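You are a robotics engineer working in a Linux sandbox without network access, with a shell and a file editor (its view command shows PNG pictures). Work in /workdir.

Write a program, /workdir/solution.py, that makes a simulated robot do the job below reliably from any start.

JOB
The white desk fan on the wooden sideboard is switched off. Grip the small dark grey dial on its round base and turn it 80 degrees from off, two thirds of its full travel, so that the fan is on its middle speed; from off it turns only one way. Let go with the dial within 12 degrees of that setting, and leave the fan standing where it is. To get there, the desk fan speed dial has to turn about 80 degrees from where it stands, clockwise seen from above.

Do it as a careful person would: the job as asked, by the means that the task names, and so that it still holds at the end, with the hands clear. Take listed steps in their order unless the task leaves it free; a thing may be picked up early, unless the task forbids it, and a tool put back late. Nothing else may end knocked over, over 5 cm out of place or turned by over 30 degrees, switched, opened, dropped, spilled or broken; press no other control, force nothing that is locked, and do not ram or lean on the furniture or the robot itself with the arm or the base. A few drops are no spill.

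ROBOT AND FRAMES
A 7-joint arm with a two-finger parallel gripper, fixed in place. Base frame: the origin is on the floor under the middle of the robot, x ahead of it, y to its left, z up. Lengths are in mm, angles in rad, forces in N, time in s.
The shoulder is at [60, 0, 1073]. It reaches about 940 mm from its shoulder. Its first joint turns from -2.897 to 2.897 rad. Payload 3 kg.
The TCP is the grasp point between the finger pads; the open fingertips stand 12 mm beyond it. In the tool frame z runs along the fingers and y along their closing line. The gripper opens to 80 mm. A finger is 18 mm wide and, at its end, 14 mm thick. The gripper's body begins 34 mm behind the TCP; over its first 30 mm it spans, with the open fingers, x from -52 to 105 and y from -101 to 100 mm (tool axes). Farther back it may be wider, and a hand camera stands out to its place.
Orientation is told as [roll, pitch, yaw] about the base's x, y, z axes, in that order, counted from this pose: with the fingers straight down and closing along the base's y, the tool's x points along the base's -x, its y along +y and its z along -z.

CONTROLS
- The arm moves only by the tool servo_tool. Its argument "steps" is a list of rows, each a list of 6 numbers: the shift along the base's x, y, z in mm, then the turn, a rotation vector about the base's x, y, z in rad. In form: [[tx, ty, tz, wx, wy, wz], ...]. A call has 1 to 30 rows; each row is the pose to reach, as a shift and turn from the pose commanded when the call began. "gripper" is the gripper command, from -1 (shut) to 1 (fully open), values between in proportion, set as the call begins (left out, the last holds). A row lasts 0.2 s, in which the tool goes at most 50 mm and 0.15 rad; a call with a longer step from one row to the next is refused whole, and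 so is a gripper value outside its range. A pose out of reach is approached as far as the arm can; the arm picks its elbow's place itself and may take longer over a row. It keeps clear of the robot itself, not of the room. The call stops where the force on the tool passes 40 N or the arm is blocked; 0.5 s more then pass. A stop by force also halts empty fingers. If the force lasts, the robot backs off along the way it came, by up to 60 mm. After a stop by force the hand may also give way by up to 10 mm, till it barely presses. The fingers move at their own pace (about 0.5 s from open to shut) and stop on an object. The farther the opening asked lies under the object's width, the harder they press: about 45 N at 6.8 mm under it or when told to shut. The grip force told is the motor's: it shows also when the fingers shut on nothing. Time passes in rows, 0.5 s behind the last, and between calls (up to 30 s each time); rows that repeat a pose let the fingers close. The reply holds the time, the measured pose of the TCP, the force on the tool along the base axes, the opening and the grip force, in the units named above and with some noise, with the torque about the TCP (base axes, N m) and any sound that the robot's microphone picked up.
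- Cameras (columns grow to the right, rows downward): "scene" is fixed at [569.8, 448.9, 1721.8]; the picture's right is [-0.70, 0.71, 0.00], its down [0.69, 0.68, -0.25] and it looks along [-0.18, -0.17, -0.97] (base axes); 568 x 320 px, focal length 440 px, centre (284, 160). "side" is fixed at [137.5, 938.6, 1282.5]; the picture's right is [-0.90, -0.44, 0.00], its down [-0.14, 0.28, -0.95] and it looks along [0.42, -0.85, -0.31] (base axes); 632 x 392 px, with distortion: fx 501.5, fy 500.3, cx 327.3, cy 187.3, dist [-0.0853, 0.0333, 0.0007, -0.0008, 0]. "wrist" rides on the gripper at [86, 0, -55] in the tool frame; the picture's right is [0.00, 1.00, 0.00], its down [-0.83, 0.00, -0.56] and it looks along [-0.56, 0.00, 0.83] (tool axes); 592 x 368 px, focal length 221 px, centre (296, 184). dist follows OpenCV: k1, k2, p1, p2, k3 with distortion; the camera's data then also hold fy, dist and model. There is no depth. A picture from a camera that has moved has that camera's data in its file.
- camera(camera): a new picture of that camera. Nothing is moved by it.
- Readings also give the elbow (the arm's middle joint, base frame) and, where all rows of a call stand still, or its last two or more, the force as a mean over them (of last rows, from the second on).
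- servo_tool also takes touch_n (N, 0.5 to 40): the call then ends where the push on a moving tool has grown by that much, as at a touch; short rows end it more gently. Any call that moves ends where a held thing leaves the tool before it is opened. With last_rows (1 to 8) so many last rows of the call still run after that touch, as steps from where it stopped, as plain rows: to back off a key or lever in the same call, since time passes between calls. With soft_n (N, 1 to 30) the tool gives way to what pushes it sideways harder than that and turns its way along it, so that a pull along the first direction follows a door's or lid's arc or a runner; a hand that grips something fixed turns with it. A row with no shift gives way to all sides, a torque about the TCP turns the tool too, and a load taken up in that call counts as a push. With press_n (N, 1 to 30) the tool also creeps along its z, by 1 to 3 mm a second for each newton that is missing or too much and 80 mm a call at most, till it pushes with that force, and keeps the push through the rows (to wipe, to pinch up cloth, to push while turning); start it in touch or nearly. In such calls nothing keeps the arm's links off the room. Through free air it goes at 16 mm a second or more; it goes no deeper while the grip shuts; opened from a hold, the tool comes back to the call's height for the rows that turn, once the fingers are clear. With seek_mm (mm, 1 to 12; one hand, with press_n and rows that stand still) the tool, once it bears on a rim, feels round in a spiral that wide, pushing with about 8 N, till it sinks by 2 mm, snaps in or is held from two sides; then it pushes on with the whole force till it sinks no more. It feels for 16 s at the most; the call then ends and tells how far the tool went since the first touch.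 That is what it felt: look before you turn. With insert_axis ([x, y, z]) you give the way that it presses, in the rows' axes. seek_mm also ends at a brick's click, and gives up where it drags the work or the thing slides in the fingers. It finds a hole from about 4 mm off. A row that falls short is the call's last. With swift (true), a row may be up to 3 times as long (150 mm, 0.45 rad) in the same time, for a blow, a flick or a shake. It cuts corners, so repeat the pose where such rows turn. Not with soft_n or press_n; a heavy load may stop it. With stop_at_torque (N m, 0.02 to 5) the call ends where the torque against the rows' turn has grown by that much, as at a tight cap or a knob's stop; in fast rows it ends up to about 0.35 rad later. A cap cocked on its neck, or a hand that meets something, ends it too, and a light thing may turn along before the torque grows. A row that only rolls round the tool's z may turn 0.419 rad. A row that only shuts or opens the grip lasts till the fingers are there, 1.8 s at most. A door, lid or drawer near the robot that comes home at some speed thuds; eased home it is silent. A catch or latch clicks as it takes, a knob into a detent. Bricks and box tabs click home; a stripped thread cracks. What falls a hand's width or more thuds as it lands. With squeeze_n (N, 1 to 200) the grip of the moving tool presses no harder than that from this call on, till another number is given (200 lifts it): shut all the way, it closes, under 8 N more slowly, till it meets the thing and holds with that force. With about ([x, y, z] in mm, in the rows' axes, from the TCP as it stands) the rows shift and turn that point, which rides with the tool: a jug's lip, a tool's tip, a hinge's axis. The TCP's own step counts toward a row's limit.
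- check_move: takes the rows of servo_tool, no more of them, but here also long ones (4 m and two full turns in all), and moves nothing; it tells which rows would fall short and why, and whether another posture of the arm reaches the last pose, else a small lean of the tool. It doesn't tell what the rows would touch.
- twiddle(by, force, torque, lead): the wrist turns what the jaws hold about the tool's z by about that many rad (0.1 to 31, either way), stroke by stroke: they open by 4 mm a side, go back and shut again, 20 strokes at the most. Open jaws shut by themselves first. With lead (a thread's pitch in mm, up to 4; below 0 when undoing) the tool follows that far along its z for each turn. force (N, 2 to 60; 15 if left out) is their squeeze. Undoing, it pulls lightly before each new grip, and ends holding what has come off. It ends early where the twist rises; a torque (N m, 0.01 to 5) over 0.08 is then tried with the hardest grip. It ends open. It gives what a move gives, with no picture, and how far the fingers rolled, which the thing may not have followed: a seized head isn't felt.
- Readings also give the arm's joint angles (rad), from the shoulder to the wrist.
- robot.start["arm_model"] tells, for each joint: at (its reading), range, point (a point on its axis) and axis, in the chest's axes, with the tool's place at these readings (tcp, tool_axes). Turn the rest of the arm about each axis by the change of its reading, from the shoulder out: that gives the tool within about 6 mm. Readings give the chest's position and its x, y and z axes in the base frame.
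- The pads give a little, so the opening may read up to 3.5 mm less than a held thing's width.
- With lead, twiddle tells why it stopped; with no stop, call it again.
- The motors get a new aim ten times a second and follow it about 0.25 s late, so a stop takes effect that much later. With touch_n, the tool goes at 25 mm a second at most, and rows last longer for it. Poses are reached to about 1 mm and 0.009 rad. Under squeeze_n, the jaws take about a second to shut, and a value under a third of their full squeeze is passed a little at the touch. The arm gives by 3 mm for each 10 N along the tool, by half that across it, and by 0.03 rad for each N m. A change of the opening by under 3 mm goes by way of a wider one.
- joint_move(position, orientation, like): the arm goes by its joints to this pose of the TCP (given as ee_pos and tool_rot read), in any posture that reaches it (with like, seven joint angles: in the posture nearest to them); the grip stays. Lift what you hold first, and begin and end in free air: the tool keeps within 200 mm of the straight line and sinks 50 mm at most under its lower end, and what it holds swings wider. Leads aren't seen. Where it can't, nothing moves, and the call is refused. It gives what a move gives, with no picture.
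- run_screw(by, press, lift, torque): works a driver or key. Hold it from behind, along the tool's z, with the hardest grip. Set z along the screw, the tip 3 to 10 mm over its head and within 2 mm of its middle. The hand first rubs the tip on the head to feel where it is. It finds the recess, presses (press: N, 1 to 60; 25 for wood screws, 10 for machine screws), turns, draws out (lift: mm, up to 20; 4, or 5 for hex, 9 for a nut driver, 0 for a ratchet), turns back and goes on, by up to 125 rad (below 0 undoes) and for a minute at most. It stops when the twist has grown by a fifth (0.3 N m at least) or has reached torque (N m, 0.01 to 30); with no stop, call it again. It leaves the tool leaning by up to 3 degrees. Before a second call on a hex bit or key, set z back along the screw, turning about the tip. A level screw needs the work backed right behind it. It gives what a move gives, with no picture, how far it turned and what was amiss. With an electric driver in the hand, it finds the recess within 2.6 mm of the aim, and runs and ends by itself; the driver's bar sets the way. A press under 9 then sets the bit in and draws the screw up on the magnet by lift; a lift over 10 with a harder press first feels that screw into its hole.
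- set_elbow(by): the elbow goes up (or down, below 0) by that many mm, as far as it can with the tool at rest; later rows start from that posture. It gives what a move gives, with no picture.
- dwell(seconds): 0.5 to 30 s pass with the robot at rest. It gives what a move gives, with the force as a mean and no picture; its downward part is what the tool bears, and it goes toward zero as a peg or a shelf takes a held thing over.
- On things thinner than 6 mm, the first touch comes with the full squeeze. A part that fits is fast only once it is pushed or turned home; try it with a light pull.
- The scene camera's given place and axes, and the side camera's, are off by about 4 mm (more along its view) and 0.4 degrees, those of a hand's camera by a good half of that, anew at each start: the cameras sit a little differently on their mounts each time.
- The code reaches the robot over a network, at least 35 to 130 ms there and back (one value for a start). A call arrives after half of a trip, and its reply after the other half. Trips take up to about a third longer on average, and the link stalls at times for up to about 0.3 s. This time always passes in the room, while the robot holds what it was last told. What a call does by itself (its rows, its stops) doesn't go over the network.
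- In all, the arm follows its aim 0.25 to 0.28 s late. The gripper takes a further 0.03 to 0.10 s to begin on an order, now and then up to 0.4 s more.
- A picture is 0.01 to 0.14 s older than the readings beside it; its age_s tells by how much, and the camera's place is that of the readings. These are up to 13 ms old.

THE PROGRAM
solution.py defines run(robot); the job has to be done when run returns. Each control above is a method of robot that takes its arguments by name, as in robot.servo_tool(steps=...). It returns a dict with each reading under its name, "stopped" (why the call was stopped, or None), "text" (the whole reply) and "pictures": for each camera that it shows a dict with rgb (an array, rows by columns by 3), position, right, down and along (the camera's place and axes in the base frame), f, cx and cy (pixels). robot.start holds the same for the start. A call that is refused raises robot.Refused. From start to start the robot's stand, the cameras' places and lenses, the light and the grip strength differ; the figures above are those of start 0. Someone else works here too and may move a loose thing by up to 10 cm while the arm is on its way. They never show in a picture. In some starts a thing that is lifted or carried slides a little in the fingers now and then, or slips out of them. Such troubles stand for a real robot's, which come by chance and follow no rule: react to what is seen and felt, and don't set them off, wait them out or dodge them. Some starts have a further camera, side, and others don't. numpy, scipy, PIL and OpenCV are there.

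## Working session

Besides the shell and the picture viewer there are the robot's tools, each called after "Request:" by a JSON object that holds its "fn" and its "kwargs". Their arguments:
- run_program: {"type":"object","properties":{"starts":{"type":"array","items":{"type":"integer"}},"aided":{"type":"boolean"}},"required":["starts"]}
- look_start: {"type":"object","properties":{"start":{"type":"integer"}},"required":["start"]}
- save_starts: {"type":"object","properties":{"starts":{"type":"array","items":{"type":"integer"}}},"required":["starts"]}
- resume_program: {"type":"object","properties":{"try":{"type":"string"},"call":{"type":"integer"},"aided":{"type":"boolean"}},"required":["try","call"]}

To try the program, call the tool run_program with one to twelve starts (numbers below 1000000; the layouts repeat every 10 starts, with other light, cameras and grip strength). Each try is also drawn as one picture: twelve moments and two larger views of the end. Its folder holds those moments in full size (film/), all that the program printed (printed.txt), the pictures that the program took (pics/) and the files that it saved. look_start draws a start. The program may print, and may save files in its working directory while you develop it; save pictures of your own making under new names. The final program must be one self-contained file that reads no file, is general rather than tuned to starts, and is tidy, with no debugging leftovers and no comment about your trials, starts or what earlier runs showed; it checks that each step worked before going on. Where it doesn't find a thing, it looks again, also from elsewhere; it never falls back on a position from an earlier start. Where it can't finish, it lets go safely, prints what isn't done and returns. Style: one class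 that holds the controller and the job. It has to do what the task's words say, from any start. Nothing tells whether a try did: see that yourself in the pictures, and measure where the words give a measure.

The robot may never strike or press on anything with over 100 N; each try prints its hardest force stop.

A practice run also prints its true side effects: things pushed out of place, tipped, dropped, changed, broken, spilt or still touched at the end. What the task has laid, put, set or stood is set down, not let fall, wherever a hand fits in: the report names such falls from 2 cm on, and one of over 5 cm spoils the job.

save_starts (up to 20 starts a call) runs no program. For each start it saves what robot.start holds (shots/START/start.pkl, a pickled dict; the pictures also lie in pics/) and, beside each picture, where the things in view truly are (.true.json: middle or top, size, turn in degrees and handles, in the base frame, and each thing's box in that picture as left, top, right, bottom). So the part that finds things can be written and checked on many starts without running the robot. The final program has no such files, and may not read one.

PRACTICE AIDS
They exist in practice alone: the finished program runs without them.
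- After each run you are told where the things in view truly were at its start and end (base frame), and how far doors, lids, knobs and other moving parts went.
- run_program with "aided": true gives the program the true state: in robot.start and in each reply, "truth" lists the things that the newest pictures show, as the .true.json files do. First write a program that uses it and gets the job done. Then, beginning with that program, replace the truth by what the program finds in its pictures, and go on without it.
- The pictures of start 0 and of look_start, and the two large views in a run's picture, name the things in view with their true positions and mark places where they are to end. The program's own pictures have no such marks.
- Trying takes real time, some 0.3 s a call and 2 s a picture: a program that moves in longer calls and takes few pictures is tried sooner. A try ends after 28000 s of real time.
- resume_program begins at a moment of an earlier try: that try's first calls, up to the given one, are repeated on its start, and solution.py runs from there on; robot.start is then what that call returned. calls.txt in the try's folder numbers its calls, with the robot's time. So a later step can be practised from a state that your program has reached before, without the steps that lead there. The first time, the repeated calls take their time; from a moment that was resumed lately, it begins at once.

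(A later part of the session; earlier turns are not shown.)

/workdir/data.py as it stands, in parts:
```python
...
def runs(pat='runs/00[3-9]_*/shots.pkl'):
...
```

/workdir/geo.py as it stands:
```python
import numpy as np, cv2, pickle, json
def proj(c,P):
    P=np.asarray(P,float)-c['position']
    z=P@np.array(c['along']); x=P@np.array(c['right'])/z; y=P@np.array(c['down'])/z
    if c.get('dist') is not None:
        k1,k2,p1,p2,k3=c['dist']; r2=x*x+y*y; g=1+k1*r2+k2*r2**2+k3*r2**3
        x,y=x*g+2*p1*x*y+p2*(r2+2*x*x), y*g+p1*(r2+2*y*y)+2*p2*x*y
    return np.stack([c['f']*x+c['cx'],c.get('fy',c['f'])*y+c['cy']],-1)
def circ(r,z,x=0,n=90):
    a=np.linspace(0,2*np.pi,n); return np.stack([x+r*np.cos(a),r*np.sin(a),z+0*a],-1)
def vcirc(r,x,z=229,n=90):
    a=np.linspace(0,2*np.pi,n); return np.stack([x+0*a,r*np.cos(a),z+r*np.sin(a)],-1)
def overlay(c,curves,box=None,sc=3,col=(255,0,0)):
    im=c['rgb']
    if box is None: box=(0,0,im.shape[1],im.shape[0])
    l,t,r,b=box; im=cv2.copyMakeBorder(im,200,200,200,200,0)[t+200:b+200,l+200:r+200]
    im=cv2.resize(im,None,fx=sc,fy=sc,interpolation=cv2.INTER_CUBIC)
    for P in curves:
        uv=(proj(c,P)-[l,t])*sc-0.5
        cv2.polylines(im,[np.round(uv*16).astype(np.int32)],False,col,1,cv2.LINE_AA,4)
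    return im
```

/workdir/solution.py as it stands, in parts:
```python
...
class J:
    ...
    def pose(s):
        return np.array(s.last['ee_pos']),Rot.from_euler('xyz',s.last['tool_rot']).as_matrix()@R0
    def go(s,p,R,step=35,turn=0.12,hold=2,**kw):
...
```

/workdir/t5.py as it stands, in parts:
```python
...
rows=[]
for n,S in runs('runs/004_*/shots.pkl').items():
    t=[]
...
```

View /workdir/pics/m1.png

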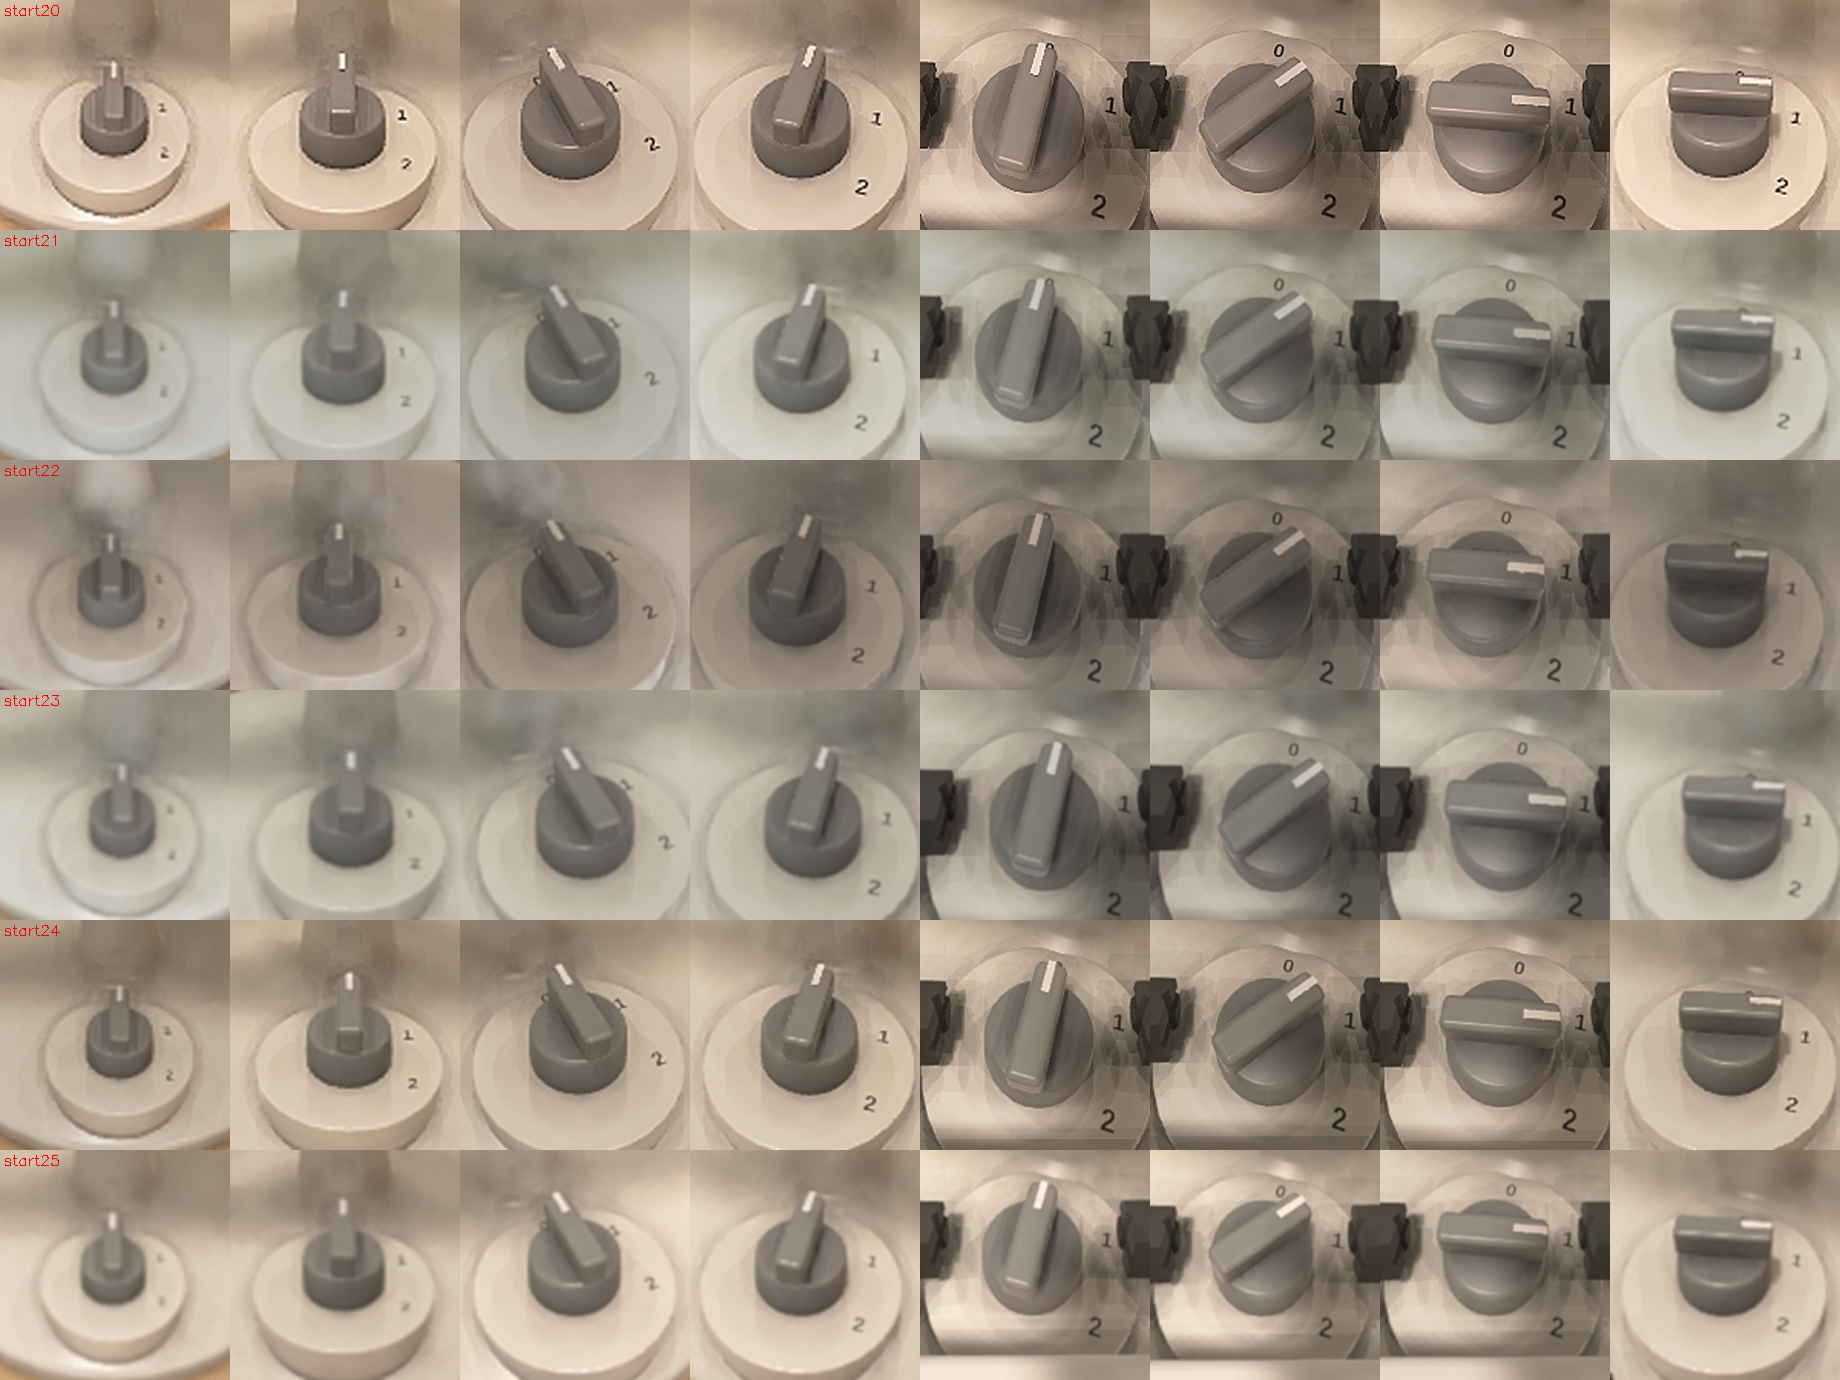

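View /workdir/pics/m2.png

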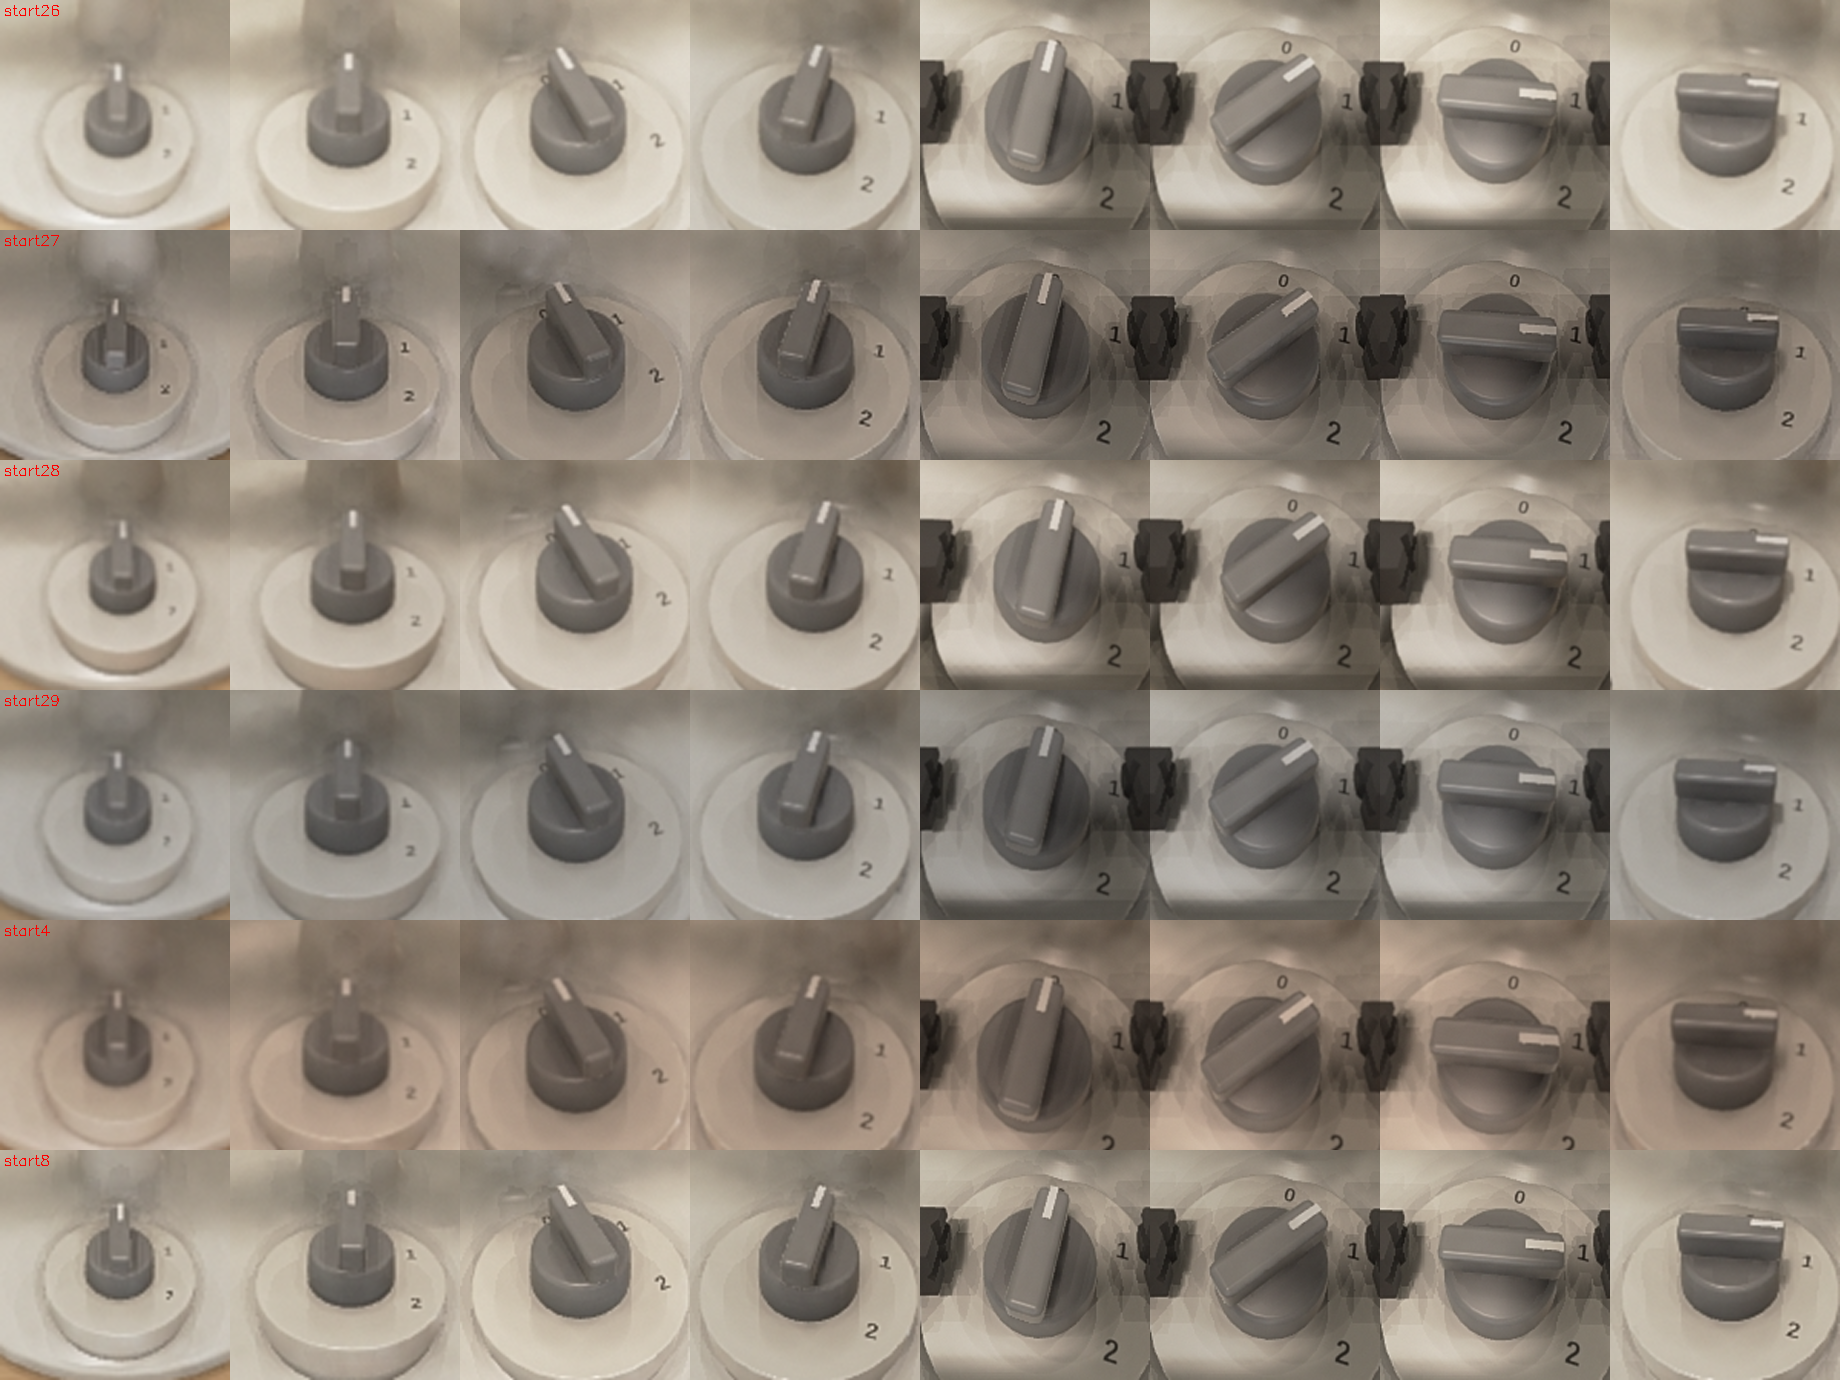

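```bash
cd /workdir; cat > t6.py <<'E'
from geo import *; from data import *
from scipy.spatial.transform import Rotation as Rot
R0=np.diag([-1.,1,-1])
ims=[]
for n,S in runs('runs/004_*/shots.pkl').items():
    s=S[1]; c=s['pic']; p=np.array(s['read']['ee_pos']); R=Rot.from_euler('xyz',s['read']['tool_rot']).as_matrix()@R0
    print(n,((c['position']-p)@R).round(1),(c['along']@R).round(3),(c['right']@R).round(3),c['f'],s['read']['width'],c['age_s'])
    if n[-2:] in('20','24','26','27'):
        import itertools
        V=np.array(list(itertools.product((-9,9),(40,54),(-9,12))),float)
        cur=[V[[i,j]]@R.T+p for i in range(8) for j in range(i) if bin(i^j).count('1')==1]
        im=overlay(c,cur,(360,225,460,320),9)
        for u in range(360,460,10): cv2.putText(im,str(u),((u-360)*9,12),0,.4,(0,0,255)); cv2.line(im,((u-360)*9,0),((u-360)*9,25),(0,0,255))
        for v in range(230,320,10): cv2.putText(im,str(v),(0,(v-225)*9),0,.4,(0,0,255)); cv2.line(im,(0,(v-225)*9),(25,(v-225)*9),(0,0,255))
        ims.append(im)
cv2.imwrite('pics/m1.png',np.vstack([np.hstack(ims[:2]),np.hstack(ims[2:])])[...,::-1])
E
python3 t6.py
```

```text
004_start20 [ 85.7  -1.  -55.1] [-0.562 -0.     0.827] [-0.  1.  0.] 221.1 80.1 0.044
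004_start21 [ 85.7  -0.5 -55.4] [-0.563 -0.002  0.827] [0.    1.    0.002] 221.1 79.7 0.021
004_start22 [ 86.   -1.  -55.3] [-0.561 -0.001  0.828] [0.    1.    0.001] 221.1 79.9 0.034
004_start23 [ 86.3   0.9 -54.4] [-0.564  0.001  0.826] [ 0.001  1.    -0.001] 221.1 80.1 0.049
004_start24 [ 86.    0.3 -53.7] [-0.561  0.     0.828] [0.001 1.    0.   ] 221.1 80.1 0.03
004_start25 [ 85.5   0.3 -55.4] [-0.564 -0.001  0.826] [-0.     1.     0.001] 221.1 79.9 0.015
004_start26 [ 86.    0.1 -53.9] [-0.562 -0.     0.827] [-0.001  1.    -0.001] 221.1 79.7 0.112
004_start27 [ 85.9  -0.5 -54.4] [-0.562  0.     0.827] [0. 1. 0.] 221.1 79.9 0.087
004_start28 [ 86.2   0.9 -53.8] [-0.562 -0.001  0.827] [-0.     1.     0.001] 221.1 80.1 0.022
004_start29 [ 86.   -0.5 -53.9] [-0.562  0.     0.827] [0.001 1.    0.   ] 221.1 80.1 0.027
004_start4 [ 85.8  -1.1 -54.6] [-0.563  0.001  0.826] [0.002 1.    0.   ] 221.1 80.1 0.017
004_start8 [ 86.3   0.5 -54.9] [-0.564  0.003  0.826] [ 0.     1.    -0.003] 221.1 80.1 0.033
```

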